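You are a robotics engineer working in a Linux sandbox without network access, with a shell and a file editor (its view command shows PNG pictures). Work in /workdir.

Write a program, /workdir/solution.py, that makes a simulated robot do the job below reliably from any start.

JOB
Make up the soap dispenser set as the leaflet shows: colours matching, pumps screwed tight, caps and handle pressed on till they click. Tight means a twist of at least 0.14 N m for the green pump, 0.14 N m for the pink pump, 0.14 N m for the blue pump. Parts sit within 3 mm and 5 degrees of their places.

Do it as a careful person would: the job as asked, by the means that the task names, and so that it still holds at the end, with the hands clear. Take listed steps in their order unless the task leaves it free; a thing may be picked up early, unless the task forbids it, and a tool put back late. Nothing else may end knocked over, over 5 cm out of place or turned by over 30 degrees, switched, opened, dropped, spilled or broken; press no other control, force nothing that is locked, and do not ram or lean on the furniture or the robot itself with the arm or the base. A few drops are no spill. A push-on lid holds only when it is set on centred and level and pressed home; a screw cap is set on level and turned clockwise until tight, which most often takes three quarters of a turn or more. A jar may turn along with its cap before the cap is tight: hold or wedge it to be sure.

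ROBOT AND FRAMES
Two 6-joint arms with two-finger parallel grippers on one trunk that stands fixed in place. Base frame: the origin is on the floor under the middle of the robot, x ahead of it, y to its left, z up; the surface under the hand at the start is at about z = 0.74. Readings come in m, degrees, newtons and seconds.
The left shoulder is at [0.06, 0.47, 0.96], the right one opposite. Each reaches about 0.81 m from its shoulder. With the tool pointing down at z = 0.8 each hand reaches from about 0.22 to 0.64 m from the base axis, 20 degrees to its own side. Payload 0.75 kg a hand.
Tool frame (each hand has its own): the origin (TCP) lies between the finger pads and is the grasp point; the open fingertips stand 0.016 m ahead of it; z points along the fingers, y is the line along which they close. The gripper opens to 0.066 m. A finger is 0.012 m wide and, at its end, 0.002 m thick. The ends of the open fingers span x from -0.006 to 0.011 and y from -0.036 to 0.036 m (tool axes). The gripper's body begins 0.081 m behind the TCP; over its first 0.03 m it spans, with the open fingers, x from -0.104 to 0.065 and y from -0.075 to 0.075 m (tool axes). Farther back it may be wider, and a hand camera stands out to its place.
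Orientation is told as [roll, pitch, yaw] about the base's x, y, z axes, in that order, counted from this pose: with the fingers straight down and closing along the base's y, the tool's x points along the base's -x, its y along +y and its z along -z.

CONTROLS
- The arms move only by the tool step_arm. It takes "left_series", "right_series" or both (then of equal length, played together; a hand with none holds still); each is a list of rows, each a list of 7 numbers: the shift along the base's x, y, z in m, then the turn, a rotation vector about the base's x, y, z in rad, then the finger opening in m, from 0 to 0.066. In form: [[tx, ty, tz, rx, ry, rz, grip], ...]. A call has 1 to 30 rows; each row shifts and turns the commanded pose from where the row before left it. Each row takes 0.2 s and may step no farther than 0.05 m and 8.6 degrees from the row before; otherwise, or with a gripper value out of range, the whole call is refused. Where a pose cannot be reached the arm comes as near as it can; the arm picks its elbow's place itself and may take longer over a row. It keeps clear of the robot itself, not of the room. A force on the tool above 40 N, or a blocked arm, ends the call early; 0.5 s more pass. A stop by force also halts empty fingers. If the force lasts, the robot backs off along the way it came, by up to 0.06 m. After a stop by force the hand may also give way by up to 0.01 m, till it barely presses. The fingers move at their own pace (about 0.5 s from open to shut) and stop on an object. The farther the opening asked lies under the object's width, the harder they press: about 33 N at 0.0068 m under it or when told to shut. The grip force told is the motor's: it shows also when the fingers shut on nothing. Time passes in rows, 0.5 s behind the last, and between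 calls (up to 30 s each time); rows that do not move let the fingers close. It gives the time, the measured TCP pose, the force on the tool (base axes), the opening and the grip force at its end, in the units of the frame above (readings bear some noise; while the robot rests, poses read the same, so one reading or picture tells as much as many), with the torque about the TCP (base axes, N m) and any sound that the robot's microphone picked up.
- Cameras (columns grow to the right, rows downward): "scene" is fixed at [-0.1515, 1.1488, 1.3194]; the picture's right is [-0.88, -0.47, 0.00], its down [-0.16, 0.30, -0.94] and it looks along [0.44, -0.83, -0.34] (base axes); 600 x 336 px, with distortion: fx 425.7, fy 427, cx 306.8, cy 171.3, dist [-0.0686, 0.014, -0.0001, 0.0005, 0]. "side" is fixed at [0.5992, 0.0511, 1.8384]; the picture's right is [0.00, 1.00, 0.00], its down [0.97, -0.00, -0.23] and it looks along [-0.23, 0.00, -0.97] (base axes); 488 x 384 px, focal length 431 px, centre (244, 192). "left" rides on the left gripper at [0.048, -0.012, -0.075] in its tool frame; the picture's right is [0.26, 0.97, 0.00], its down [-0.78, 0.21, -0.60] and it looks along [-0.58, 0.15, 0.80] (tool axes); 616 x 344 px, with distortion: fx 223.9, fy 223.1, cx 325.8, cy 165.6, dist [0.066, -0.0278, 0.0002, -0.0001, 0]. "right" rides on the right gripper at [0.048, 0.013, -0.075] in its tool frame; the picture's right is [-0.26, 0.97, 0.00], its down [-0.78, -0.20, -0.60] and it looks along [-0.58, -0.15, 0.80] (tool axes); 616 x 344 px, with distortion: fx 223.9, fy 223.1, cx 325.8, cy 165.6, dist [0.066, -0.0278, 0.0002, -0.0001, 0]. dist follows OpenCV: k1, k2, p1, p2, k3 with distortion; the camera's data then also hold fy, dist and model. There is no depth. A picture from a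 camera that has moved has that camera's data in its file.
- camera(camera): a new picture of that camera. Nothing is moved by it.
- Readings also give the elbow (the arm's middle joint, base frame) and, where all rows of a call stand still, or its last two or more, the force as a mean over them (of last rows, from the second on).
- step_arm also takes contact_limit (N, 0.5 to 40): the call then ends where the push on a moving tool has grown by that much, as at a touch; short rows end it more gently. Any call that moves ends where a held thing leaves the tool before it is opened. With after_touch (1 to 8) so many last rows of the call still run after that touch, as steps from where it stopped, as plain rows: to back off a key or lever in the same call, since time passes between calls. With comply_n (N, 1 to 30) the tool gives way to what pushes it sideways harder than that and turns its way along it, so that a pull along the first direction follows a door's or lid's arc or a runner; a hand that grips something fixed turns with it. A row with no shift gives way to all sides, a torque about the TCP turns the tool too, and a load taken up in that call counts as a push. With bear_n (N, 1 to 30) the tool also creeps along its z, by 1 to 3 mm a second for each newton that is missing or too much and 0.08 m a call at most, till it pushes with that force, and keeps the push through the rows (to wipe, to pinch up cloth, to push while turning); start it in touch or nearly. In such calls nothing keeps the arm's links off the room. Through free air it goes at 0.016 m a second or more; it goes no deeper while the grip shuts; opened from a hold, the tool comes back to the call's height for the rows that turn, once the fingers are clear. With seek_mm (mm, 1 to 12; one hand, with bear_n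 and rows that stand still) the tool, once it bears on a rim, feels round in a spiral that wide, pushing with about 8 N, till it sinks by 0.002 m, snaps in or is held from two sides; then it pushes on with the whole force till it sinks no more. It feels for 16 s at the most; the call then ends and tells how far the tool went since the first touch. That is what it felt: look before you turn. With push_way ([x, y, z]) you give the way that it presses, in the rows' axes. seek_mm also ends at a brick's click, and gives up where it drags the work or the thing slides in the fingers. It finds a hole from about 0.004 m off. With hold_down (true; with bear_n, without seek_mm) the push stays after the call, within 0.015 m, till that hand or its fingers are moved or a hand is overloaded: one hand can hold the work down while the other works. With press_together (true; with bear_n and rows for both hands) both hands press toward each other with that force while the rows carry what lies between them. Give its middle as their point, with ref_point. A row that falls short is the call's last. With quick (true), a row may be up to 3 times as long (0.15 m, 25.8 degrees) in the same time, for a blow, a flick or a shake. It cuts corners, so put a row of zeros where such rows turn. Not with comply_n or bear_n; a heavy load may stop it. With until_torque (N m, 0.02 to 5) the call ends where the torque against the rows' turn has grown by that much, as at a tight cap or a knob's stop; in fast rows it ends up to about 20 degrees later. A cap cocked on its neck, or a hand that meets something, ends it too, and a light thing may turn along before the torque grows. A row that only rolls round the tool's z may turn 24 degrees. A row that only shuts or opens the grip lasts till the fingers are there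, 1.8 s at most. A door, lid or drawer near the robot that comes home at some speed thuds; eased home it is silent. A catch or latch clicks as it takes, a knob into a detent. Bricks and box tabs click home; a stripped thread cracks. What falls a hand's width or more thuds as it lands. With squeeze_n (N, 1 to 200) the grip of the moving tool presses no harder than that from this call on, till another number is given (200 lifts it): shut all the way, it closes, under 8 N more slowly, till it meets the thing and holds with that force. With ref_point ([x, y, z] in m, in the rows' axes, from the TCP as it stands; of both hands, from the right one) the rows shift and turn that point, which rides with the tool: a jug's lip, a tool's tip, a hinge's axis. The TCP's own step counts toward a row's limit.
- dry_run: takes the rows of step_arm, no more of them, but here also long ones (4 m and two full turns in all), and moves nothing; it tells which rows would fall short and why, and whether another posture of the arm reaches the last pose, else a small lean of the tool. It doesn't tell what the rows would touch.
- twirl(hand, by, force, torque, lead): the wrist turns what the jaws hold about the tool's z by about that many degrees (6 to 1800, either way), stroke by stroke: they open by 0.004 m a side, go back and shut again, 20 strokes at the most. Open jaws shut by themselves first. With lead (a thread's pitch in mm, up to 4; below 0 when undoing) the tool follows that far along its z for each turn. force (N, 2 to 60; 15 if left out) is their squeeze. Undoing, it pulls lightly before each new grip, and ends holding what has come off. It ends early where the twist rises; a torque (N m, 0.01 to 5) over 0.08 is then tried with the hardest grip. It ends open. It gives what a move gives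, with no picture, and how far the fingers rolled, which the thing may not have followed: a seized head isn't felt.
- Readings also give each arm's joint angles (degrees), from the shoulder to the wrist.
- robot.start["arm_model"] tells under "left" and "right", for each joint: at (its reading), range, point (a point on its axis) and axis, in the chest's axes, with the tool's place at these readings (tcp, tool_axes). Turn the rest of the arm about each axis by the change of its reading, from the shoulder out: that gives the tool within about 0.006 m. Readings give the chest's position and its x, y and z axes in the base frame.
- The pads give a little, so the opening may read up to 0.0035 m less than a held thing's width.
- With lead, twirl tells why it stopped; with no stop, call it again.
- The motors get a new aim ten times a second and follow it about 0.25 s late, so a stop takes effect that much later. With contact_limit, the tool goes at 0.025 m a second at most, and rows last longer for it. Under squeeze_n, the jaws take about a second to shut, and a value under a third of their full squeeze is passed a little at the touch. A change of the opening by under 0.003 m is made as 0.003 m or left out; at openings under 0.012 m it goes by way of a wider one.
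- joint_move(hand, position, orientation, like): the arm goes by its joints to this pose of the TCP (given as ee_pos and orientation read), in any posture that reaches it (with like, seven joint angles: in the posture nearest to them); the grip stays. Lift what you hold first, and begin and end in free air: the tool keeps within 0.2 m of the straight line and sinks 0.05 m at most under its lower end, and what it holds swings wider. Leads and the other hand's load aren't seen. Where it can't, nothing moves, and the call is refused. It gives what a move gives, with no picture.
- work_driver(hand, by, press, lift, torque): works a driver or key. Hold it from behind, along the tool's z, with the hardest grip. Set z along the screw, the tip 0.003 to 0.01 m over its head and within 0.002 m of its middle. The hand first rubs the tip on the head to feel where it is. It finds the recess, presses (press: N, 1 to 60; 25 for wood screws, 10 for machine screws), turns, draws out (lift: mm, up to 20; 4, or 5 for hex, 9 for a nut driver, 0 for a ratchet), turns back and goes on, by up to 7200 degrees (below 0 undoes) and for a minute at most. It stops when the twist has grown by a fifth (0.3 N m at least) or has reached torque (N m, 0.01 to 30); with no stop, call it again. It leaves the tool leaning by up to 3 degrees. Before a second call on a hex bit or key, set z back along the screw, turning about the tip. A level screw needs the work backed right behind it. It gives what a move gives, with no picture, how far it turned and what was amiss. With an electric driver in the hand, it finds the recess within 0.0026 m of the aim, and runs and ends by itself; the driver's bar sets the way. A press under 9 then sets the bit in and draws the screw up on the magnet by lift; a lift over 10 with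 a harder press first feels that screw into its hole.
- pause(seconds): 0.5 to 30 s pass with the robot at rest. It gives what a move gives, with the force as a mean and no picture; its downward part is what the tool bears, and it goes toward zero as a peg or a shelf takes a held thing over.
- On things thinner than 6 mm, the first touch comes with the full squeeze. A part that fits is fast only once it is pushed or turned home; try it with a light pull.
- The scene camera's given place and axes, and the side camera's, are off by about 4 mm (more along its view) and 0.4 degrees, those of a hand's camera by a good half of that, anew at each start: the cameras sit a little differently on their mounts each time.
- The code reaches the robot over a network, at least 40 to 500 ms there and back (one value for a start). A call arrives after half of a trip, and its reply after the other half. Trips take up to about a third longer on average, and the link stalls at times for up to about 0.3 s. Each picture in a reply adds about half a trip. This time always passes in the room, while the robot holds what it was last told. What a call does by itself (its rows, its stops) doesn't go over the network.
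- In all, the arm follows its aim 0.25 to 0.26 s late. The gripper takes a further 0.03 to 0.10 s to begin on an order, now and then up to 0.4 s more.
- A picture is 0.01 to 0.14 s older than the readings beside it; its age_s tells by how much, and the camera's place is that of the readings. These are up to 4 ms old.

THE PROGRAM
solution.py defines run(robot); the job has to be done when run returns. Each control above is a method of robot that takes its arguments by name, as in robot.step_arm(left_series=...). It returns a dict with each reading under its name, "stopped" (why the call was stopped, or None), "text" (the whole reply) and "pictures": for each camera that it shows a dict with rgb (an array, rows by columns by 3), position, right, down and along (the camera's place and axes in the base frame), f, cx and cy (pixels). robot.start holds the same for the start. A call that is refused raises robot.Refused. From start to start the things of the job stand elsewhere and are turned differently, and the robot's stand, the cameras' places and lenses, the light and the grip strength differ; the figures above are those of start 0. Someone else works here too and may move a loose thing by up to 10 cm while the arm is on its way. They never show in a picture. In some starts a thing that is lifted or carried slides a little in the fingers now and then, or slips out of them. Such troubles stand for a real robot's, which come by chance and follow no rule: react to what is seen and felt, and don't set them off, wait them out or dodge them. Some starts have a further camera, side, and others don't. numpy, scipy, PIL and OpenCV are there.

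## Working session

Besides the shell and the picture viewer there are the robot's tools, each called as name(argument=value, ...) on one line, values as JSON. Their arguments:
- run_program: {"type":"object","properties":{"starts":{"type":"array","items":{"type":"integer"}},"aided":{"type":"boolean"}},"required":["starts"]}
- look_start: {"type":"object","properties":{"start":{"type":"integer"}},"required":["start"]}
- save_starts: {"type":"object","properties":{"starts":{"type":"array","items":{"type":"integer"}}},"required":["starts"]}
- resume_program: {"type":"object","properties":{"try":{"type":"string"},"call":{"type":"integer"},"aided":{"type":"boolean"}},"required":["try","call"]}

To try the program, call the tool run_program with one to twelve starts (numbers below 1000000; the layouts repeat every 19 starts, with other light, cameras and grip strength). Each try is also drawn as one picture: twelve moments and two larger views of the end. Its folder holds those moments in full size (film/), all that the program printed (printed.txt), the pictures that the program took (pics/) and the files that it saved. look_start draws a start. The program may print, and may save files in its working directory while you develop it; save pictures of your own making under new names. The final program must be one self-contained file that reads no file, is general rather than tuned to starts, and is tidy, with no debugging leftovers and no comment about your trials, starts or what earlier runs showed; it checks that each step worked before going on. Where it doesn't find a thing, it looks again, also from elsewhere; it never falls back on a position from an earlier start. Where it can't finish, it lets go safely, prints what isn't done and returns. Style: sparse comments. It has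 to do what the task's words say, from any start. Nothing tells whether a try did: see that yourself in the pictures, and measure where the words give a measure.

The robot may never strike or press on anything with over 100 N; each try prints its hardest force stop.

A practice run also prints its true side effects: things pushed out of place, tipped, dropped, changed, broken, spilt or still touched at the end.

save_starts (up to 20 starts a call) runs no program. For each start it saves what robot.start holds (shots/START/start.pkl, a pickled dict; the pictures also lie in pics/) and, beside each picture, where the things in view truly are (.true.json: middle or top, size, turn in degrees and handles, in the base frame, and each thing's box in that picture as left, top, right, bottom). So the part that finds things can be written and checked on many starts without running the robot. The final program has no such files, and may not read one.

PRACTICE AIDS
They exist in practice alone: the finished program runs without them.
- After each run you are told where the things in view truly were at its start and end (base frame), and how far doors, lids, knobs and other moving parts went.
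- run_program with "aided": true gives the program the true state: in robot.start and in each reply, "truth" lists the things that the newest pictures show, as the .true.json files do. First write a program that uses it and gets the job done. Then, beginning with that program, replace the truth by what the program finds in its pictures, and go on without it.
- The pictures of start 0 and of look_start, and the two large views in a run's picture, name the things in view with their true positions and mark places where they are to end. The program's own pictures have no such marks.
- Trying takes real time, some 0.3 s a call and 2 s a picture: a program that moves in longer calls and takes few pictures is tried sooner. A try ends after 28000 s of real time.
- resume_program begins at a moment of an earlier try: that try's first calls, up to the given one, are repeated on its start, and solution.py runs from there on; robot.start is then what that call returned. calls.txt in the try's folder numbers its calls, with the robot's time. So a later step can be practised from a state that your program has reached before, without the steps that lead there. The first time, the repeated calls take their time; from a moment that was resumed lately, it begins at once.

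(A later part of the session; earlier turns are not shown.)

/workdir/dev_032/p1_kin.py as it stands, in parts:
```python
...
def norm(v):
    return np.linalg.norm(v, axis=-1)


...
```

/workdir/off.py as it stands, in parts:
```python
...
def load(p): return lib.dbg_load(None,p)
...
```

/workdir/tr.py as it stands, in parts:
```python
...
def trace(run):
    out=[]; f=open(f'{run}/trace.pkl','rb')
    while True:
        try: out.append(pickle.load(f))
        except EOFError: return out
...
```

```bash
cd /workdir && cat > t47.py <<'E'
# parts that move when the jaws open
import pickle,numpy as np,glob,sys,collections
np.set_printoptions(precision=1,suppress=True,linewidth=200)
N=collections.Counter(); W=collections.defaultdict(list); R=collections.defaultdict(list)
for run in sorted(glob.glob('runs/02[5-9]_*')+glob.glob('runs/03*')):
    f=open(run+'/trace.pkl','rb'); prev={}; last={}; wmin={}; pp={}
    while 1:
        try: n,name,a,r=pickle.load(f)
        except EOFError: break
        tr={t['name']:t for t in r.get('truth') or []}
        for s in('left','right'):
            rows=a.get(s+'_series')
            if rows and not np.any(np.array(rows)[:,:6]) and rows[-1][6]>0 and last.get(s)==0 and prev[s+'_width']>.01:
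                p=np.array(r[s+'_ee_pos']); w=prev[s+'_width']
                c=[(np.linalg.norm(np.array(t['centre'])[:2]-p[:2])-t['centre'][2]*.1,k) for k,t in ptr.items() if k in tr and k.split()[-1] in('bottle','pump','cap')]
                if c and w>.025:
                    k=min(c)[1]; d=(np.array(tr[k]['centre'])-ptr[k]['centre'])*1000; kind=k.split()[-1]+('' if 'pump' not in k else ' collar' if w>.035 else ' boss'); N[kind]+=1; W[kind].append(w*1000)
                    rise=(prev[s+'_ee_pos'][2]-pp[s+'_ee_pos'][2])*1000; R[kind].append(rise)
                    if np.linalg.norm(d[:2])>2.9 or d[2]>1.1: print(run[5:],n,k,kind,'w',w,'F',prev[s+'_gripper_force'],'moved',d,'tilt',ptr[k]['tilt'],tr[k]['tilt'],'ori',r[s+'_orientation'],'rise %.1f'%rise)
            if rows: last[s]=rows[-1][6]
        pp=dict(prev); prev.update(r); prev.pop('pictures',None); ptr=tr
print(N)
for k in W: print(k,'width',np.percentile(W[k],[0,10,50,90,100]),'rise at relax',np.percentile(R[k],[0,10,50,90,100]))
E
python3 t47.py
```

```text
025_start0 182 green pump pump boss w 0.0304 F 33.1 moved [-4.  2. -1.] tilt 3 0 ori [-1.5, -3.2, 148.0] rise 0.4
025_start0 356 blue pump pump boss w 0.0304 F 33.0 moved [ 1. -3. -1.] tilt 2 0 ori [0.3, -1.0, 139.0] rise -0.1
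025_start0 434 blue pump pump boss w 0.0304 F 32.6 moved [-3.  1.  0.] tilt 2 0 ori [-1.3, -2.6, 139.3] rise 0.0
025_start0 518 pink cap cap w 0.0353 F 33.2 moved [3. 0. 0.] tilt 1 0 ori [-0.4, -21.6, 66.0] rise 0.7
025_start0 541 blue cap cap w 0.035 F 33.2 moved [ 3. -2.  0.] tilt 3 1 ori [-2.5, -5.2, 64.5] rise 0.2
025_start12 107 blue bottle bottle w 0.0318 F 32.7 moved [ 1.  3. -3.] tilt 3 0 ori [-126.4, -84.3, -170.6] rise 2.0
025_start12 364 pink pump pump boss w 0.0304 F 33.1 moved [ 0. -3. -1.] tilt 2 0 ori [-0.7, -0.5, -113.5] rise 0.8
025_start12 376 pink pump pump boss w 0.0304 F 33.1 moved [-1. -3.  0.] tilt 2 0 ori [-2.0, 0.1, -113.0] rise 0.3
025_start12 550 pink cap cap w 0.0342 F 32.6 moved [ 3. -2.  0.] tilt 2 0 ori [-1.0, -14.1, 47.6] rise 0.3
025_start3 353 blue pump pump boss w 0.0304 F 32.3 moved [-1.  3. -9.] tilt 2 0 ori [-0.9, 1.6, -112.3] rise 2.9
025_start8 73 pink bottle bottle w 0.0315 F 32.0 moved [ 0.  3. -1.] tilt 2 0 ori [-1.2, -6.2, -59.6] rise 0.0
025_start8 169 green pump pump boss w 0.0305 F 33.0 moved [-2. -3.  0.] tilt 1 2 ori [-2.1, -1.6, -45.9] rise -0.1
025_start8 224 pink pump pump collar w 0.04 F 32.8 moved [-1. -3.  0.] tilt 2 0 ori [1.5, -13.7, 57.3] rise 0.5
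025_start8 267 pink pump pump boss w 0.0305 F 33.1 moved [ 1.  3. -1.] tilt 2 0 ori [-0.9, 0.1, 161.9] rise -0.2
025_start8 363 blue pump pump boss w 0.0305 F 32.7 moved [1. 3. 0.] tilt 3 0 ori [1.0, 1.0, -58.9] rise 0.0
027_start40 360 green cap cap w 0.0343 F 33.3 moved [ 3. -1.  0.] tilt 2 0 ori [-2.9, -6.1, 70.1] rise 0.2
027_start40 383 pink cap cap w 0.0347 F 33.1 moved [ 3. -1.  0.] tilt 2 0 ori [-2.6, -5.7, 33.0] rise 0.1
027_start42 220 pink pump pump collar w 0.0396 F 30.1 moved [-1. -3.  0.] tilt 2 0 ori [-4.4, -24.6, 64.9] rise 0.6
027_start42 371 blue pump pump boss w 0.0304 F 30.4 moved [ 1. -3. -3.] tilt 2 0 ori [-0.4, -0.7, -122.3] rise 2.6
027_start42 395 blue pump pump boss w 0.0304 F 30.1 moved [2. 3. 0.] tilt 0 3 ori [-0.1, 2.1, -33.8] rise -0.1
027_start42 487 blue cap cap w 0.0352 F 30.2 moved [3. 1. 0.] tilt 2 0 ori [-6.9, -4.6, 68.3] rise 0.3
027_start43 153 green pump pump boss w 0.0304 F 32.9 moved [ 1.  3. -1.] tilt 2 0 ori [-0.2, 2.3, -106.7] rise 0.6
027_start43 169 green pump pump boss w 0.0304 F 33.2 moved [-3.  0.  0.] tilt 1 2 ori [-0.1, 0.3, 68.6] rise -0.1
027_start43 369 blue pump pump boss w 0.0301 F 33.5 moved [ 3.  3. -1.] tilt 3 0 ori [0.8, 1.9, -115.5] rise 0.7
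027_start44 172 green pump pump boss w 0.0305 F 33.1 moved [-3.  2.  1.] tilt 2 5 ori [-1.4, 2.2, -117.2] rise 1.0
027_start44 223 green pump pump boss w 0.0305 F 33.1 moved [-3.  1.  1.] tilt 1 4 ori [-1.1, 3.1, -117.1] rise 0.7
027_start44 292 green pump pump collar w 0.0395 F 32.8 moved [ 3. -1.  0.] tilt 2 0 ori [-3.8, 1.7, -146.5] rise 0.2
027_start44 330 green pump pump boss w 0.0305 F 32.7 moved [-3.  0.  0.] tilt 0 2 ori [1.8, -5.5, 77.7] rise 0.0
027_start44 348 green pump pump boss w 0.0305 F 32.5 moved [-3.  1.  1.] tilt 1 4 ori [-1.0, 3.5, -117.9] rise 0.2
027_start44 606 pink pump pump boss w 0.0305 F 33.0 moved [-3.  1.  1.] tilt 1 3 ori [-1.8, 2.2, -121.7] rise 0.8
027_start44 619 pink pump pump boss w 0.0305 F 33.0 moved [-3.  3.  1.] tilt 1 4 ori [-1.1, 4.7, -122.1] rise 0.3
027_start44 645 pink pump pump boss w 0.0305 F 33.2 moved [-3.  1.  0.] tilt 1 3 ori [2.6, -2.6, 49.7] rise -0.2
027_start44 782 blue pump pump boss w 0.0305 F 32.5 moved [-3.  2.  1.] tilt 1 5 ori [-0.5, 2.9, -126.9] rise 0.5
027_start44 913 green cap cap w 0.035 F 32.8 moved [-3.  2.  0.] tilt 2 0 ori [5.1, -5.3, 39.9] rise 0.7
027_start44 940 pink cap cap w 0.0343 F 32.8 moved [-3.  2. -2.] tilt 2 0 ori [4.0, 0.5, 37.3] rise 2.3
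027_start45 398 green cap cap w 0.0343 F 33.0 moved [ 3. -2.  0.] tilt 2 0 ori [-1.9, -12.5, 44.1] rise 0.0
027_start45 422 pink cap cap w 0.0352 F 32.9 moved [ 3. -3. -1.] tilt 3 1 ori [-2.9, -0.4, 54.9] rise 0.6
027_start47 53 pink bottle bottle w 0.0359 F 31.7 moved [ 1.  3. -1.] tilt 3 0 ori [-176.4, -75.3, 178.4] rise 2.2
027_start47 211 green pump pump boss w 0.0302 F 32.2 moved [0. 3. 1.] tilt 0 3 ori [2.4, -1.6, 145.6] rise 0.1
027_start47 379 pink pump pump boss w 0.0306 F 31.4 moved [-3.  1.  1.] tilt 0 3 ori [-1.6, -8.3, 79.4] rise 0.1
027_start47 523 blue pump pump boss w 0.0302 F 31.9 moved [-1. -3. -1.] tilt 3 0 ori [0.5, 1.6, -115.9] rise 0.2
027_start47 538 blue pump pump boss w 0.0304 F 31.6 moved [-3.  3.  1.] tilt 1 3 ori [0.0, -2.2, 48.9] rise 1.1
027_start84 127 green pump pump collar w 0.0395 F 33.1 moved [-1. -3. -5.] tilt 2 0 ori [2.8, -30.8, 55.9] rise 5.1
027_start84 254 pink pump pump boss w 0.0304 F 32.8 moved [-1. -3.  0.] tilt 2 1 ori [-1.4, -0.7, -41.8] rise -0.1
028_start44 356 blue pump pump boss w 0.0305 F 33.3 moved [-4.  3.  1.] tilt 1 3 ori [2.0, -2.9, 46.5] rise -0.1
028_start44 463 blue cap cap w 0.0343 F 32.5 moved [3. 0. 0.] tilt 1 0 ori [1.2, -0.9, 55.1] rise 0.5
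028_start47 456 pink cap cap w 0.0352 F 31.8 moved [-1.  3.  0.] tilt 1 0 ori [1.2, -31.1, 58.8] rise 0.4
028_start48 405 green cap cap w 0.0344 F 33.0 moved [ 4. -1.  0.] tilt 2 0 ori [-9.2, -12.7, 70.0] rise 0.3
028_start48 433 pink cap cap w 0.0346 F 32.9 moved [4. 2. 0.] tilt 2 0 ori [-7.1, -2.6, 67.3] rise 0.1
028_start50 218 pink pump pump boss w 0.0304 F 27.4 moved [ 2.  3. -2.] tilt 2 0 ori [-0.6, 0.4, -112.5] rise 1.1
028_start50 442 pink cap cap w 0.0351 F 27.8 moved [3. 1. 0.] tilt 1 0 ori [0.6, -12.8, 49.0] rise 0.8
028_start51 432 pink cap cap w 0.0342 F 33.2 moved [3. 1. 0.] tilt 1 0 ori [2.1, -11.6, 66.8] rise 0.7
028_start53 239 pink pump pump boss w 0.0306 F 30.3 moved [2. 3. 0.] tilt 2 0 ori [3.9, 2.4, -104.0] rise 0.1
028_start55 155 green pump pump boss w 0.0305 F 33.5 moved [-1. -3.  1.] tilt 0 2 ori [-2.6, -0.5, 150.6] rise 0.2
029_start47 104 blue bottle bottle w 0.0319 F 32.4 moved [ 0.  3. -1.] tilt 3 0 ori [-1.1, -30.3, -60.0] rise 0.6
030_start46 511 blue cap cap w 0.0341 F 33.1 moved [ 2. -3.  0.] tilt 1 0 ori [-0.6, 1.4, 52.5] rise 0.5
030_start59 368 blue pump pump boss w 0.0304 F 28.8 moved [-3.  0.  0.] tilt 0 2 ori [-0.5, -0.1, 80.7] rise -0.1
030_start59 417 green cap cap w 0.0346 F 28.6 moved [ 1. -3.  0.] tilt 2 0 ori [-3.2, -3.1, 60.4] rise 0.5
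030_start59 442 pink cap cap w 0.0346 F 28.8 moved [3. 1. 0.] tilt 2 0 ori [-3.2, -12.0, 66.2] rise 0.3
030_start60 344 blue pump pump boss w 0.0304 F 32.5 moved [-3.  1.  0.] tilt 1 1 ori [-0.1, 1.3, 50.0] rise -0.2
030_start62 334 blue pump pump boss w 0.0304 F 33.0 moved [-4.  3.  0.] tilt 1 3 ori [-0.2, -0.4, 59.0] rise -0.4
030_start62 440 blue cap cap w 0.0352 F 33.4 moved [3. 0. 0.] tilt 2 0 ori [-3.1, -0.3, 68.7] rise 0.6
030_start64 321 blue pump pump collar w 0.0398 F 33.2 moved [-3.  0. -1.] tilt 2 0 ori [2.4, 0.4, 43.6] rise 0.7
030_start64 398 green cap cap w 0.0342 F 33.0 moved [4. 0. 0.] tilt 2 0 ori [-1.3, -11.1, 58.5] rise 0.5
030_start64 455 blue cap cap w 0.0344 F 32.5 moved [ 2. -3.  0.] tilt 1 0 ori [-1.0, 1.6, 48.0] rise 0.6
030_start68 138 green pump pump boss w 0.0304 F 33.0 moved [ 0. -3. -1.] tilt 2 0 ori [-1.9, 3.8, 133.2] rise 0.3
030_start73 114 green pump pump collar w 0.04 F 33.5 moved [-3. -1. -1.] tilt 2 0 ori [3.6, -2.5, 54.3] rise 1.0
030_start73 153 green pump pump boss w 0.0304 F 33.2 moved [-3.  0.  1.] tilt 0 2 ori [1.2, -0.4, 69.2] rise -0.2
030_start73 256 pink pump pump boss w 0.0304 F 32.9 moved [-3.  1.  0.] tilt 0 2 ori [1.7, -1.3, 53.4] rise -0.2
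030_start74 362 blue pump pump boss w 0.0303 F 33.1 moved [-1. -3.  0.] tilt 1 2 ori [1.7, -0.1, -53.7] rise 0.0
030_start75 115 green pump pump collar w 0.04 F 32.9 moved [-2. -3. -4.] tilt 2 0 ori [-3.8, -31.2, 64.5] rise 3.8
031_start74 52 pink bottle bottle w 0.0315 F 31.3 moved [ 4. -9. -3.] tilt 11 0 ori [-6.5, -9.1, -18.1] rise 0.2
031_start74 184 green pump pump collar w 0.0396 F 32.8 moved [-2. -3. -4.] tilt 2 0 ori [2.2, -39.0, 59.1] rise 3.8
031_start74 342 pink pump pump boss w 0.0303 F 33.1 moved [-3. -1.  0.] tilt 1 1 ori [1.7, 1.9, -56.9] rise -0.1
031_start74 510 green cap cap w 0.0345 F 32.8 moved [4. 4. 0.] tilt 2 0 ori [1.7, -34.0, 69.3] rise -0.1
031_start76 51 pink bottle bottle w 0.0315 F 33.2 moved [ 6. -7. -5.] tilt 11 0 ori [-5.3, -5.6, -0.2] rise 1.4
031_start76 491 green cap cap w 0.035 F 32.7 moved [3. 2. 0.] tilt 1 0 ori [0.9, -33.6, 70.9] rise 0.4
031_start76 587 blue cap cap w 0.0353 F 32.9 moved [3. 1. 0.] tilt 1 0 ori [3.1, -7.8, -49.7] rise 0.3
031_start77 180 green pump pump boss w 0.0343 F 33.7 moved [3. 0. 1.] tilt 0 3 ori [-1.6, -0.4, -108.7] rise 0.3
031_start77 408 blue pump pump boss w 0.0304 F 32.7 moved [ 3.  3. -1.] tilt 3 0 ori [-0.7, 0.2, -117.8] rise 0.1
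031_start82 188 green pump pump collar w 0.0396 F 31.2 moved [-3. -1. -1.] tilt 2 0 ori [3.9, -6.7, 44.6] rise 1.9
031_start82 203 green pump pump boss w 0.0304 F 30.3 moved [ 3. -1.  0.] tilt 0 2 ori [-2.7, 2.3, -116.5] rise 0.3
031_start82 299 pink pump pump collar w 0.0396 F 30.9 moved [-3. -2. -2.] tilt 2 0 ori [3.6, -6.3, 44.6] rise 2.7
031_start82 440 blue pump pump collar w 0.04 F 31.1 moved [-3.  0.  0.] tilt 2 0 ori [4.8, -0.4, 43.6] rise 1.0
031_start82 560 pink cap cap w 0.032 F 30.2 moved [ 3.  3. -3.] tilt 11 0 ori [11.1, -5.8, -1.1] rise -0.1
032_start122 391 pink cap cap w 0.0343 F 30.0 moved [3. 1. 0.] tilt 2 0 ori [0.0, -11.8, 62.9] rise 0.1
032_start63 247 pink pump pump boss w 0.0303 F 33.3 moved [4. 0. 1.] tilt 1 2 ori [-2.6, 2.2, -122.0] rise 0.4
032_start63 288 pink pump pump boss w 0.0303 F 33.0 moved [-2. -3. -1.] tilt 3 0 ori [-3.5, 1.4, -121.6] rise 0.2
032_start63 426 green cap cap w 0.0343 F 32.2 moved [5. 0. 0.] tilt 3 0 ori [0.5, -6.7, 46.5] rise 0.1
032_start63 478 blue cap cap w 0.0343 F 32.6 moved [ 3. -2.  0.] tilt 2 0 ori [1.2, -1.4, 45.2] rise 0.2
032_start78 378 green cap cap w 0.0344 F 32.7 moved [ 4. -1.  0.] tilt 3 0 ori [-3.5, -6.5, 60.2] rise -0.1
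032_start79 435 pink cap cap w 0.0351 F 32.7 moved [ 3. -1.  0.] tilt 2 0 ori [-2.3, -0.1, 61.5] rise 0.3
032_start80 352 blue pump pump boss w 0.0304 F 31.1 moved [ 0. -3. -2.] tilt 2 0 ori [0.8, -0.5, 153.2] rise 0.0
032_start80 486 blue cap cap w 0.0353 F 31.2 moved [ 3. -2.  0.] tilt 2 0 ori [-6.8, -4.9, 64.6] rise 0.2
032_start81 475 blue cap cap w 0.0353 F 32.9 moved [ 3. -2.  0.] tilt 2 0 ori [-2.4, -1.8, 44.5] rise 0.2
032_start83 433 green cap cap w 0.0342 F 33.3 moved [3. 0. 0.] tilt 1 0 ori [-0.8, -9.0, 52.2] rise 0.2
032_start83 458 pink cap cap w 0.035 F 33.1 moved [ 2. -3.  0.] tilt 2 0 ori [-1.3, 1.4, 51.2] rise 0.7
032_start83 479 blue cap cap w 0.0344 F 32.4 moved [ 3. -2.  0.] tilt 2 0 ori [-1.2, 1.4, 48.7] rise 0.9
032_start85 339 blue pump pump collar w 0.0389 F 29.5 moved [-6.  6.  3.] tilt 1 6 ori [-0.4, -1.8, 45.1] rise 3.6
032_start86 168 green pump pump boss w 0.0305 F 32.6 moved [ 1. -3.  0.] tilt 1 2 ori [-2.0, -4.7, -150.4] rise -0.7
032_start86 383 green cap cap w 0.0343 F 33.7 moved [ 3. -1.  0.] tilt 2 0 ori [-6.9, -14.6, 56.9] rise 0.7
032_start87 265 pink pump pump boss w 0.0304 F 33.2 moved [1. 3. 0.] tilt 2 0 ori [1.3, 1.0, -102.3] rise -0.3
032_start87 364 blue pump pump boss w 0.0304 F 33.2 moved [-3.  1.  0.] tilt 1 2 ori [-1.7, 1.1, 64.5] rise -0.1
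032_start88 322 blue pump pump boss w 0.0304 F 31.9 moved [ 2.  4. -1.] tilt 3 0 ori [-0.6, 1.8, -117.7] rise 0.4
032_start88 402 pink cap cap w 0.035 F 31.6 moved [ 3. -3.  0.] tilt 2 0 ori [-1.0, -14.7, 45.4] rise 0.2
032_start88 428 blue cap cap w 0.0352 F 31.8 moved [4. 0. 0.] tilt 2 0 ori [-0.7, -7.2, 47.8] rise 0.5
032_start89 338 blue pump pump boss w 0.0304 F 32.8 moved [-3. -2.  0.] tilt 2 1 ori [2.3, -2.5, -53.1] rise 0.0
032_start89 386 green cap cap w 0.0344 F 33.3 moved [1. 3. 0.] tilt 2 0 ori [6.3, -25.2, 67.6] rise 0.5
032_start89 410 pink cap cap w 0.0346 F 33.0 moved [ 3. -2.  0.] tilt 2 0 ori [2.3, -11.1, 54.6] rise 0.5
032_start89 436 blue cap cap w 0.0344 F 33.2 moved [4. 0. 0.] tilt 1 0 ori [1.9, -4.2, 57.4] rise 0.9
Counter({'pump boss': 646, 'bottle': 202, 'pump collar': 195, 'cap': 144})
bottle width [31.2 31.5 31.9 44.2 44.5] rise at relax [-0.7  0.   0.3  2.4  5.6]
pump collar width [38.6 38.8 39.6 40.  40.2] rise at relax [-0.9  0.   0.9  2.9 15.7]
pump boss width [30.  30.3 30.4 30.5 35. ] rise at relax [-2.7 -0.2  0.1  0.4  4.7]
cap width [32.  34.2 34.7 35.3 35.3] rise at relax [-0.3  0.   0.3  0.7 26.7]
```

```bash
cd /workdir && ls && cat build.sh && wc -l dev/*.py && grep -c DBG solution.py
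```

```text
build.sh
cams.pkl
ck.py
dev
dev_025
dev_027
dev_028
dev_030
dev_032
e1.py
e2.py
ed.py
ja.pkl
ja.py
ja2.py
k0.py
ks.py
ksall.sh
lg.sh
lib.py
lo.sh
m1.png
m2.png
mont.py
mounts.pkl
off.py
old
pics
plot.py
rp.py
runs
shots
solution.py
start0
t1.py
t10.py
t11.py
t12.py
t13.py
t14.py
t15.py
t2.py
t20.py
t21.py
t22.py
t23.py
t24.py
t25.py
t26.py
t27.py
t28.py
t29.py
t3.py
t30.py
t31.py
t32.py
t32b.py
t33.py
t34.py
t35.py
t36.py
t37.py
t38.py
t38b.py
t39.py
t4.py
t40.py
t41.py
t42.py
t43.py
t44.py
t45.py
t46.py
t47.py
t5.py
t6.py
t7.py
t8.py
t9.py
tr.py
tt.py
v0.py
viz.py
#!/bin/bash
# build.sh [extra file]: lib.py = dev/p*.py ; solution.py = lib.py + extra
cd /workdir; cat dev/p[0-9]*.py > lib.py; cat lib.py $1 > solution.py
    32 dev/base0.py
    28 dev/kin0.py
   179 dev/p1_kin.py
   110 dev/p2_arm.py
    99 dev/p3_shape.py
   108 dev/p4_parts.py
   214 dev/p5_view.py
   339 dev/p6_world.py
   179 dev/p7_move.py
    34 dev/p8_dbg.py
   435 dev/p9_job.py
   410 dev/p9z_steps.py
     3 dev/x1.py
    21 dev/x2.py
    16 dev/x3.py
    11 dev/x_common.py
     8 dev/xc.py
  2226 total
70
```

```bash
cd /workdir && cat dev/p9z_steps.py
```

```text
# ---------------------------------------------------------------- the job

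BOSS, STROKE = 31.5 * MM, 330 * DEG
LABEL_HALF, AZIMUTHS = 57 * DEG, np.arange(180) * 2 * DEG
# The ticket goes in leaning toward the robot, since the fingers find no room beside the bottles.
SLANTS = [pose(np.array([0.3, 0, 7.5]) * MM) @ turn(EY, -angle * DEG) for angle in (7, 9)]
# For each side that the ticket may lean or hang to: where shut fingers stop to right it, and their run-up (mm).
POKES = np.array([[(-5.3, 0, 40), (-7, 0, 0)], [(8.7, 27, 47), (6, 0, 0)], [(0, 34, 40), (0, 16, 0)], [(0, -34, 40), (0, -16, 0)]])


class Job(Handler):
    """The steps of the leaflet. Each can be begun again after any Trouble."""

    def __init__(self, world):
        super().__init__(world)
        self.clicks = 0

    @property
    def clicked(self):
        """Whether a click has been heard in this step."""
        return self.world.link.clicks > self.clicks

    def bring(self, thing, poses):
        """Get a part over one of these poses, given in its seat's frame. Returns the hand and that pose."""
        parent, seat = self.world.seat(thing)
        poses = [seat @ T for T in poses]
        goals = [parent.place() @ T for T in poses]
        self.empty_hands(thing)
        hand = thing.parent if thing.parent in self.world.hands else self.pick(thing, goals)
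        dither = self.random.normal(0, 0.2 * MM * max(self.attempt - 1, 0), 3) * (1, 1, 0)
        return hand, pose(dither) @ self.carry(hand, thing, parent, poses)

    def off_seat(self, thing):
        """A part's pose in the frame of its seat."""
        parent, seat = self.world.seat(thing)
        return inv(parent.place() @ seat) @ thing.place()

    def is_set_in(self, thing):
        T = self.off_seat(thing)
        return thing.parent not in self.world.hands and norm(T[:3, 3] * (2, 1.5, 1)) < 0.012 and lean(T) < 20 * DEG

    def enter(self, hand, thing, T, point=np.zeros(3), touching=False):
        """Lower the held part past T, where a point of it may catch on a rim; if it does, rub till it slips in."""
        self.line(hand, self.tool_for(hand, thing, raised(T, -5 * MM)), 2.5 * MM, touching)
        for radius in (2.5 * MM, 4 * MM, 5.5 * MM, None):
            self.check_hold(hand)
            miss = apply(T, point) - apply(thing.place(), point)
            dbg('enter', thing.name, -miss / MM, hand.reading('wrist_force'))  # DBG
            if miss[2] > 2.3 * MM or self.clicked:
                return
            if radius:
                hand.rub(apply(inv(hand.place()) @ thing.place(), point), np.r_[0.8 * miss[:2], -1.5 * MM], radius)
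        self.back_off(hand, thing)

    def lower(self, hand, thing, T, slack):
        """Bring the held part on to T, or back off if it stays higher than the slack."""
        self.line(hand, self.tool_for(hand, thing, T), 2.5 * MM, True)
        self.check_hold(hand)
        dbg('lower', thing.name, (thing.place() - T)[:3, 3] / MM, hand.reading('wrist_force'))  # DBG
        if thing.place()[2, 3] - T[2, 3] > slack and not self.clicked:
            self.back_off(hand, thing)

    def back_off(self, hand, thing):
        hand.relax()
        self.withdraw(hand, max(0.8 * HOVER[thing.kind] - self.off_seat(thing)[2, 3], 0.012))
        raise Trouble(f"the {thing.name} does not go in")

    def confirm(self, thing, hands, proud=0.0):
        """See that a part stands on its seat, or about this far proud of it."""
        parent, seat = self.world.seat(thing)
        seat = raised(seat, proud) @ turn(EZ, heading(inv(parent.place()) @ thing.place()) * (thing.kind == "pump"))
        self.stir()
        thing.put(parent, seat, spread((0.3, 0.3, 3), (1, 1, 0)))
        seen = self.look(*hands)
        height = (thing.place() - parent.place() @ seat)[2, 3]
        dbg('confirm', thing.name, seen[thing], round(height / MM, 1)); dbg_truth(self.world, thing, self.world.carrier)  # DBG
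        thing.put(parent, raised(seat, np.clip(height, -proud, proud)), spread((0.1, 0.1, 0.3), (0.2, 0.2, 0)))
        return well_seen(seen, thing) and abs(height) < 2.5 * MM + proud

    def sits(self, thing, hand, proud=0.0):
        """Confirm a part, from two sides if need be."""
        if self.confirm(thing, [hand], proud):
            return True
        with suppress(Trouble):
            self.withdraw(hand, 0.03)
        self.watch(self.other(hand), apply(thing.place(), thing.skin))
        return self.confirm(thing, self.world.hands, proud)

    def insist(self, thing, hand, proud=0.0):
        """A part that is not seen in its place counts as loose again."""
        if not self.sits(thing, hand, proud):
            thing.attach(self.world.board)
            thing.loosen(spread(5, 8))
            if not well_seen(self.world.fit(self.shots), thing):
                self.missing[thing] = [thing.place()]
            raise Trouble(f"the {thing.name} is not in its place")

    def fit_bottle(self, bottle):
        hand, goal = self.bring(bottle, TURNS)
        self.align(hand, bottle, raised(goal, HOLE_DEPTH + 4 * MM), 0.9 * MM)
        self.enter(hand, bottle, raised(goal, HOLE_DEPTH - 6 * MM))
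        self.lower(hand, bottle, raised(goal, -2 * MM), 9 * MM)
        self.release(hand, bottle, self.world.board, 0.03)
        self.insist(bottle, hand)

    def fit_pump(self, pump):
        bottle = self.world.bottles[pump.colour]
        if not self.is_set_in(pump):
            hand, goal = self.bring(pump, TURNS)
            self.align(hand, pump, raised(goal, 0.097), 3.5 * MM, EZ * -77 * MM)
            self.align(hand, pump, raised(goal, 0.036), 2.5 * MM)
            local = inv(bottle.place()) @ goal
            self.measure(hand, pump, 1, 2)
            goal = bottle.place() @ local
            self.align(hand, pump, raised(goal, 0.017), 0.8 * MM)
            self.enter(hand, pump, raised(goal, 12.5 * MM))
            self.lower(hand, pump, raised(goal, -2 * MM), THREAD + 6 * MM)
            self.release(hand, pump, bottle, 0.055)
        hand = self.nearest(pump.place()[:3, 3])
        self.visit(hand, self.over_boss(hand, pump, -STROKE / 2, 0.042), 0.05)
        self.insist(pump, hand, THREAD)
        sweep = [np.r_[hand.q[:5], roll] for roll in HEADINGS]
        if self.clearance(hand, sweep, [], sinks=(0, -0.05)).min() < 0.06:
            self.park(self.other(hand))
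        for angle in (STROKE, STROKE, 130 * DEG):
            self.turn_pump(hand, pump, -STROKE / 2, angle, 16)
            tight = angle < STROKE and self.tighten(hand, pump)
            self.leave_boss(hand, 0.011 if angle == STROKE else 0.044)
        if not self.sits(pump, hand) or not tight:
            raise Trouble(f"the {pump.name} is not tight")
        self.face_label(hand, pump)

    def over_boss(self, hand, pump, roll, height):
        """Upright, with the fingertips this high over the collar and the last joint at roll."""
        point = pump.place()[:3, 3] + EZ * (COLLAR + 5 * MM + height)
        x, y, _ = point - hand.chain.shoulder
        yaw = np.arctan2(y, x) - roll - hand.belief.x[hand.joint_slots][5]
        return self.within_reach(hand, pose(point, facing(yaw)) @ pose(-PINCH))

    def turn_pump(self, hand, pump, roll, angle, newtons):
        """One stroke. The jaws hold the boss, so that the fingertips can bear on the collar below it."""
        hand.opening = 0.046
        if abs(roll - hand.q[5]) > 5 * DEG:
            hand.spin(roll - hand.q[5], 22 * DEG)
        for height in (1.5 * MM, 3.5 * MM, 0, 5.5 * MM):
            self.settle(hand, self.over_boss(hand, pump, roll, height + 1.5 * MM), 1.1 * MM, PINCH, 6)
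            hand.grip(0)
            dbg('boss', hand.width, (apply(hand.place(), PINCH) - pump.place()[:3, 3]) / MM)  # DBG
            if abs(hand.width - BOSS) < 3.5 * MM:
                break
            self.leave_boss(hand)
        else:
            raise Trouble(f"the {pump.name} could not be gripped")
        if newtons:
            hand.push(newtons)
        hand.spin(angle, 12 * DEG, True, force=-EZ * newtons)
        pump.local = pump.local @ turn(EZ, -angle)
        pump.local[2, 3] = max(PUMP_SEAT, pump.local[2, 3] - THREAD * abs(angle) / (720 * DEG))
        dbg('turned', (apply(hand.place(), PINCH) - pump.place()[:3, 3]) / MM, hand.reading('wrist_force'), dbg_rel(self.world, pump))  # DBG

    def leave_boss(self, hand, rise=0.011):
        hand.relax()
        hand.grip(0.046)
        self.withdraw(hand, rise)

    def tighten(self, hand, pump):
        """Press the bottle down and cant it in its hole so that it sticks, and turn till the twist stops the hand."""
        carrier, upright, stops = self.world.carrier.place(), hand.q, 0
        homeward = carrier[:3, 1] * (1 if (inv(carrier) @ self.world.board.place())[1, 3] > 0 else -1)
        pivot = pose(apply(pump.parent.place(), EZ * HOLE_DEPTH / 2))
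        for side in (homeward, -homeward):
            canted = hand.solve(pivot @ turn(np.cross(EZ, side), 2 * DEG) @ inv(pivot) @ hand.place(), 3 * DEG)
            if canted is not None and (canted[2] > 45 * DEG or side[1] * hand.sign > 0):
                break
        else:
            side, canted = hand.sign * carrier[:3, 1], upright
        force = 7 * side - 28 * EZ
        while stops < 2 and hand.q[5] < STROKE / 2 - 25 * DEG:
            hand.push(28)
            hand.follow(np.linspace(hand.goal, np.r_[canted[:5], hand.goal[5]], 4)[1:], True, force=force)
            hand.spin(min(60 * DEG, STROKE / 2 - hand.q[5]), 3 * DEG, True, force=force, rest=0, until_torque=0.25)
            stops += "torque" in str(hand.link.read["stopped"])
            dbg('wedge', bool(hand.link.read["stopped"]), hand.q[5] // DEG, dbg_rel(self.world, pump))  # DBG
        pump.local = pump.local @ turn(EZ, upright[5] - hand.q[5])
        hand.follow(np.linspace(hand.q, np.r_[upright[:5], hand.q[5]], 4), True)
        return stops > 0

    def label_votes(self, hand, pump, yaw):
        """Look at the bottle. For each azimuth: above zero where the label shows, below where the bare bottle does."""
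        bottle, out = pump.parent, np.c_[np.cos(AZIMUTHS), np.sin(AZIMUTHS), 0 * AZIMUTHS]
        T = pose(pump.place()[:3, 3] + EZ * 0.07, facing(heading(bottle.place()) + yaw)) @ pose(EX * 0.06 - PINCH)
        self.visit(hand, self.within_reach(hand, T), OPEN)
        self.stir()
        self.look(hand)
        view, camera = self.shots[0].view, self.shots[0].camera
        points = apply(bottle.place(), out * 24.7 * MM + np.linspace(50, 70, 5)[:, None, None] * EZ * MM).reshape(-1, 3)
        toward = out[:, :2] @ unit(apply(inv(bottle.place()), camera[:3, 3])[:2]) > np.cos(45 * DEG)
        toward &= out[:, 0] < -np.cos(71 * DEG)  # farther round, the next bottle tints the label
        white = np.clip((0.21 - sample(view.saturation, view.project(camera, points))) / 0.04, -1, 1)
        votes = white * self.visible(view, camera, points, self.world.placed())
        dbg('votes', ''.join('#+ -.'[int(np.clip(2.5 - 2.5 * v, 0, 4))] for v in (toward * votes.reshape(5, -1).mean(0))[40:141]))  # DBG
        return toward * votes.reshape(5, -1).mean(0)

    def face_label(self, hand, pump):
        """Look for an edge of the label from the front left and right, and turn the label to the front."""
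        covers = np.abs(wrap(AZIMUTHS[:, None] - AZIMUTHS)) < LABEL_HALF
        for _ in range(5):
            score = np.zeros(len(AZIMUTHS))
            for side in (hand.sign, -hand.sign):
                score += covers @ self.label_votes(hand, pump, -side * 45 * DEG)
                odds = np.exp(score - score.max())
                middle = np.angle(odds * covers[odds.argmax()] @ np.exp(1j * AZIMUTHS))
                doubt = np.sqrt(odds @ wrap(AZIMUTHS - middle) ** 2 / odds.sum())
                dbg('label', round(wrap(middle - np.pi) / DEG), round(doubt / DEG), dbg_rel(self.world, pump))  # DBG
                if doubt < 6 * DEG:
                    break
            angle = wrap(middle - np.pi)
            if abs(angle) < 3.5 * DEG:
                return
            angle += 2 * np.pi * (angle < STROKE - 2 * np.pi)
            roll = np.clip(hand.q[5], -STROKE / 2 - min(angle, 0), STROKE / 2 - max(angle, 0))
            self.visit(hand, self.over_boss(hand, pump, roll, 0.042), 0.05)
            self.turn_pump(hand, pump, roll, angle, 0)
            self.leave_boss(hand, 0.044)
        print(f"The label of the {pump.parent.name} may not face the front.")

    def press(self, hand, forces):
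        """Push down ever harder till the part clicks."""
        for newtons in forces:
            if not self.clicked and hand.reading("wrist_force")[2] < 32:
                hand.push(newtons)
                dbg('press', newtons, hand.place()[:3, 3] / MM, hand.reading('wrist_force'), hand.width)  # DBG

    def press_top(self, thing):
        """Press a part that stands in place home with the fingertips. Returns the hand."""
        top = apply(thing.place(), EZ * thing.skin[:, 2].max())
        hand = self.nearest(top)
        T = pose(top + EZ * 5 * MM, facing(heading(self.world.carrier.place()) - hand.sign * 90 * DEG)) @ pose(-PINCH)
        self.visit(hand, self.within_reach(hand, raised(T, 0.025)), thing.solids[0].radius)
        self.settle(hand, self.within_reach(hand, raised(T, 5 * MM)), MM, PINCH)
        self.line(hand, raised(hand.place(), -8 * MM), 2.5 * MM)
        self.press(hand, (10, 17, 23, 28, 33, 38))
        hand.relax()
        self.withdraw(hand, 0.03)
        hand.grip(OPEN)
        return hand

    def snap_on(self, thing):
        """Press a part that has been set on home: in the grip, and failing that from above."""
        hand = thing.parent if thing.parent in self.world.hands else self.nearest(thing.place()[:3, 3])
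        if self.held(hand):
            self.press(hand, (9, 16, 22) if abs(hand.place()[2, 1]) < 0.5 else ())
            self.release(hand, thing, self.world.board, 0.045)
        if not self.clicked:
            self.insist(thing, hand, 3.5 * MM)
            hand = self.press_top(thing)
        if not self.clicked:
            raise Trouble(f"the {thing.name} has not clicked home")
        if not self.sits(thing, hand, 1.5 * MM):
            print(f"The {thing.name} has clicked, but does not show well in its place.")

    def fit_cap(self, cap):
        if not self.clicked:
            hand, goal = self.bring(cap, TURNS)
            past_nozzle = pose(self.world.pumps[cap.colour].place()[:3, 0] * -2.3 * MM) @ goal
            self.align(hand, cap, raised(past_nozzle, 0.037), 0.9 * MM)
            self.enter(hand, cap, raised(past_nozzle, 0.03))
            self.lower(hand, cap, raised(goal, 0.013), 7 * MM)
            self.enter(hand, cap, raised(goal, 7.3 * MM))
        self.snap_on(cap)

    def fit_ticket(self, ticket):
        if not self.is_set_in(ticket):
            self.slot_ticket(ticket)
        hand = self.nearest(ticket.place()[:3, 3])
        for _ in range(4):
            T = self.see_ticket(hand, ticket)
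            if lean(T) < (2.2 + self.attempt) * DEG and T[2, 3] < 2.5 * MM:
                return
            self.poke_ticket(hand, *max(POKES, key=lambda poke: unit(poke[1]) @ (T[0, 2], T[2, 1], 0)))
        raise Trouble("the ticket does not stand straight")

    def slot_ticket(self, ticket):
        """One corner goes into the slot and on to its end; let go, the ticket then drops in."""
        hand, goal = self.bring(ticket, SLANTS)
        corner = leading_corner(inv(ticket.place()) @ hand.place())
        onward = self.world.carrier.place()[:3, :3] @ unit(corner)
        short = pose(-6 * MM * onward) @ goal
        self.align(hand, ticket, pose((-2 * MM, 0, 0.026)) @ short, np.array([2, 4]) * MM, corner)
        self.align(hand, ticket, raised(short, 10 * MM), np.array([0.7, 3]) * MM, corner)
        self.enter(hand, ticket, raised(short, 6 * MM), corner)
        for _ in range(3):
            sink = apply(self.off_seat(ticket), corner)[2] - SLANTS[0][2, 3]
            self.line(hand, pose(8 * MM * onward - sink * EZ) @ hand.place(), 2.5 * MM)
            self.measure(hand, ticket, 0.7, 3)
            near, far = apply(self.off_seat(ticket), [corner, -corner])
            dbg('corners', near / MM, far / MM, hand.reading('wrist_force'))  # DBG
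            if near[2] > SLOT_DEPTH - 2.5 * MM or abs(near[0]) > 3.5 * MM or abs(far[0]) > 5 * MM:
                self.back_off(hand, ticket)
            if abs(far[1]) < 36 * MM:
                break
        ticket.attach(self.world.board)
        hand.grip(7 * MM)
        self.line(hand, pose(goal[:3, 2] * (0.03, 0, 0.03)) @ hand.place())
        ticket.put(*self.world.seat(ticket), np.zeros(6))

    def at_slot(self, point):
        """The pinch at a point given in millimetres from the ticket's seat, with the hand leaning away from the caps."""
        carrier, seat = self.world.seat(self.world.ticket)
        return carrier.place() @ seat @ pose(np.array(point) * MM, facing(0, 25 * DEG)) @ pose(-PINCH)

    def see_ticket(self, hand, ticket):
        """The ticket's pose in the frame of its seat: standing in the slot, or hanging on either end of it."""
        carrier, seat = self.world.seat(ticket)
        self.visit(hand, self.at_slot((-14, 0, 75)), OPEN)
        self.stir()
        ticket.attach(carrier)
        starts = [raised(seat, abs(side) * 7 * MM) @ turn(EX, side * 12 * DEG) for side in (0, 1, -1)]
        seen = self.world.best_fit(ticket, [self.world.shoot(hand)], starts, spread((0.3, 1.5, 0.4), (3, 4, 0.3)))
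        dbg('ticket', seen[ticket], self.off_seat(ticket)[:3, 3] / MM, self.off_seat(ticket)[:2, 2] / DEG); dbg_truth(self.world, ticket)  # DBG
        if not well_seen(seen, ticket):
            self.lose(ticket)
            raise Trouble("the ticket is not in its slot")
        return self.off_seat(ticket) @ turn(EY, DEG)  # its top edge shows a little nearer than it is

    def poke_ticket(self, hand, stop, run_up):
        start = self.at_slot(stop + run_up)
        hand.grip(MM)
        self.visit(hand, raised(start, 0.025))
        self.settle(hand, start, MM, PINCH)
        self.line(hand, self.at_slot(stop), 1.5 * MM)
        self.line(hand, start, 3 * MM)
        self.withdraw(hand, 0.02)

    def fit_handle(self, handle):
        if not self.clicked:
            hand, goal = self.bring(handle, TURNS[::12])
            self.align(hand, handle, raised(goal, HOLE_DEPTH + 4 * MM), 0.8 * MM)
            self.enter(hand, handle, raised(goal, HOLE_DEPTH - 2 * MM))
            self.lower(hand, handle, raised(goal, 2 * MM), 8 * MM)
        self.snap_on(handle)

    def persist(self, step, thing):
        """Try a step again after trouble; every third time with a new grasp, unless the part would fall flat."""
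        self.clicks = self.world.link.clicks
        for self.attempt in range(9):
            try:
                for hand in self.world.hands:
                    self.check_hold(hand)
                self.find_missing()
                if self.attempt % 3 == 0 and not self.clicked:
                    self.empty_hands(self.world.ticket)
                return step(thing)
            except Trouble as trouble:
                dbg('TROUBLE', self.world.link.calls, trouble)  # DBG
                last = trouble
        raise last

    def inspect(self, parts):
        """Look the set over from two sides; returns the parts that do not show in their places."""
        for hand in self.world.hands:
            self.watch(hand, np.vstack([apply(part.place(), part.skin[::4]) for part in parts]))
        self.stir()
        seen = self.world.fit([self.world.shoot(hand) for hand in self.world.hands])
        stacks = {part: with_load(seen, part) for part in parts}
        return [part for part in parts if stacks[part][0] > 48 and not well_seen(stacks, part, 0.4)]

    def empty_hands(self, keep=None):
        for hand in self.world.hands:
            thing = self.held(hand)
            if thing in (None, keep):
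                continue
            for stand in self.stands(thing)[:6]:
                with suppress(Trouble):
                    if self.held(hand):
                        self.set_down(hand, thing, stand)
            if self.held(hand):
                self.put_away(hand, thing)

    def clear_hands(self):
        """Put down what is held, and draw both hands back."""
        for hand in self.world.hands:
            try:
                self.empty_hands()
                self.park(hand)
            except Trouble as trouble:
                print(f"Not parked: {trouble}.")


def run(robot):
    world = World(Link(robot))
    job = Job(world)
    steps = ([(job.fit_bottle, bottle) for bottle in world.bottles.values()]
             + [(job.fit_pump, pump) for pump in world.pumps.values()]
             + [(job.fit_cap, cap) for cap in world.caps.values()]
             + [(job.fit_ticket, world.ticket), (job.fit_handle, world.handle)])
    parts = [thing for _, thing in steps]
    try:
        job.survey()
        while steps:
            dbg_save(job, steps[0][1].name)  # DBG
            job.persist(*steps[0])
            del steps[0]
        amiss = ", ".join(thing.name for thing in job.inspect(parts))
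        print(f"Not seen in place at the end: {amiss}." if amiss else "The set is made up.")
    except Trouble as trouble:
        print(f"Stopped: {trouble}. Not done: {', '.join(thing.name for _, thing in steps)}.")
    job.clear_hands()
```

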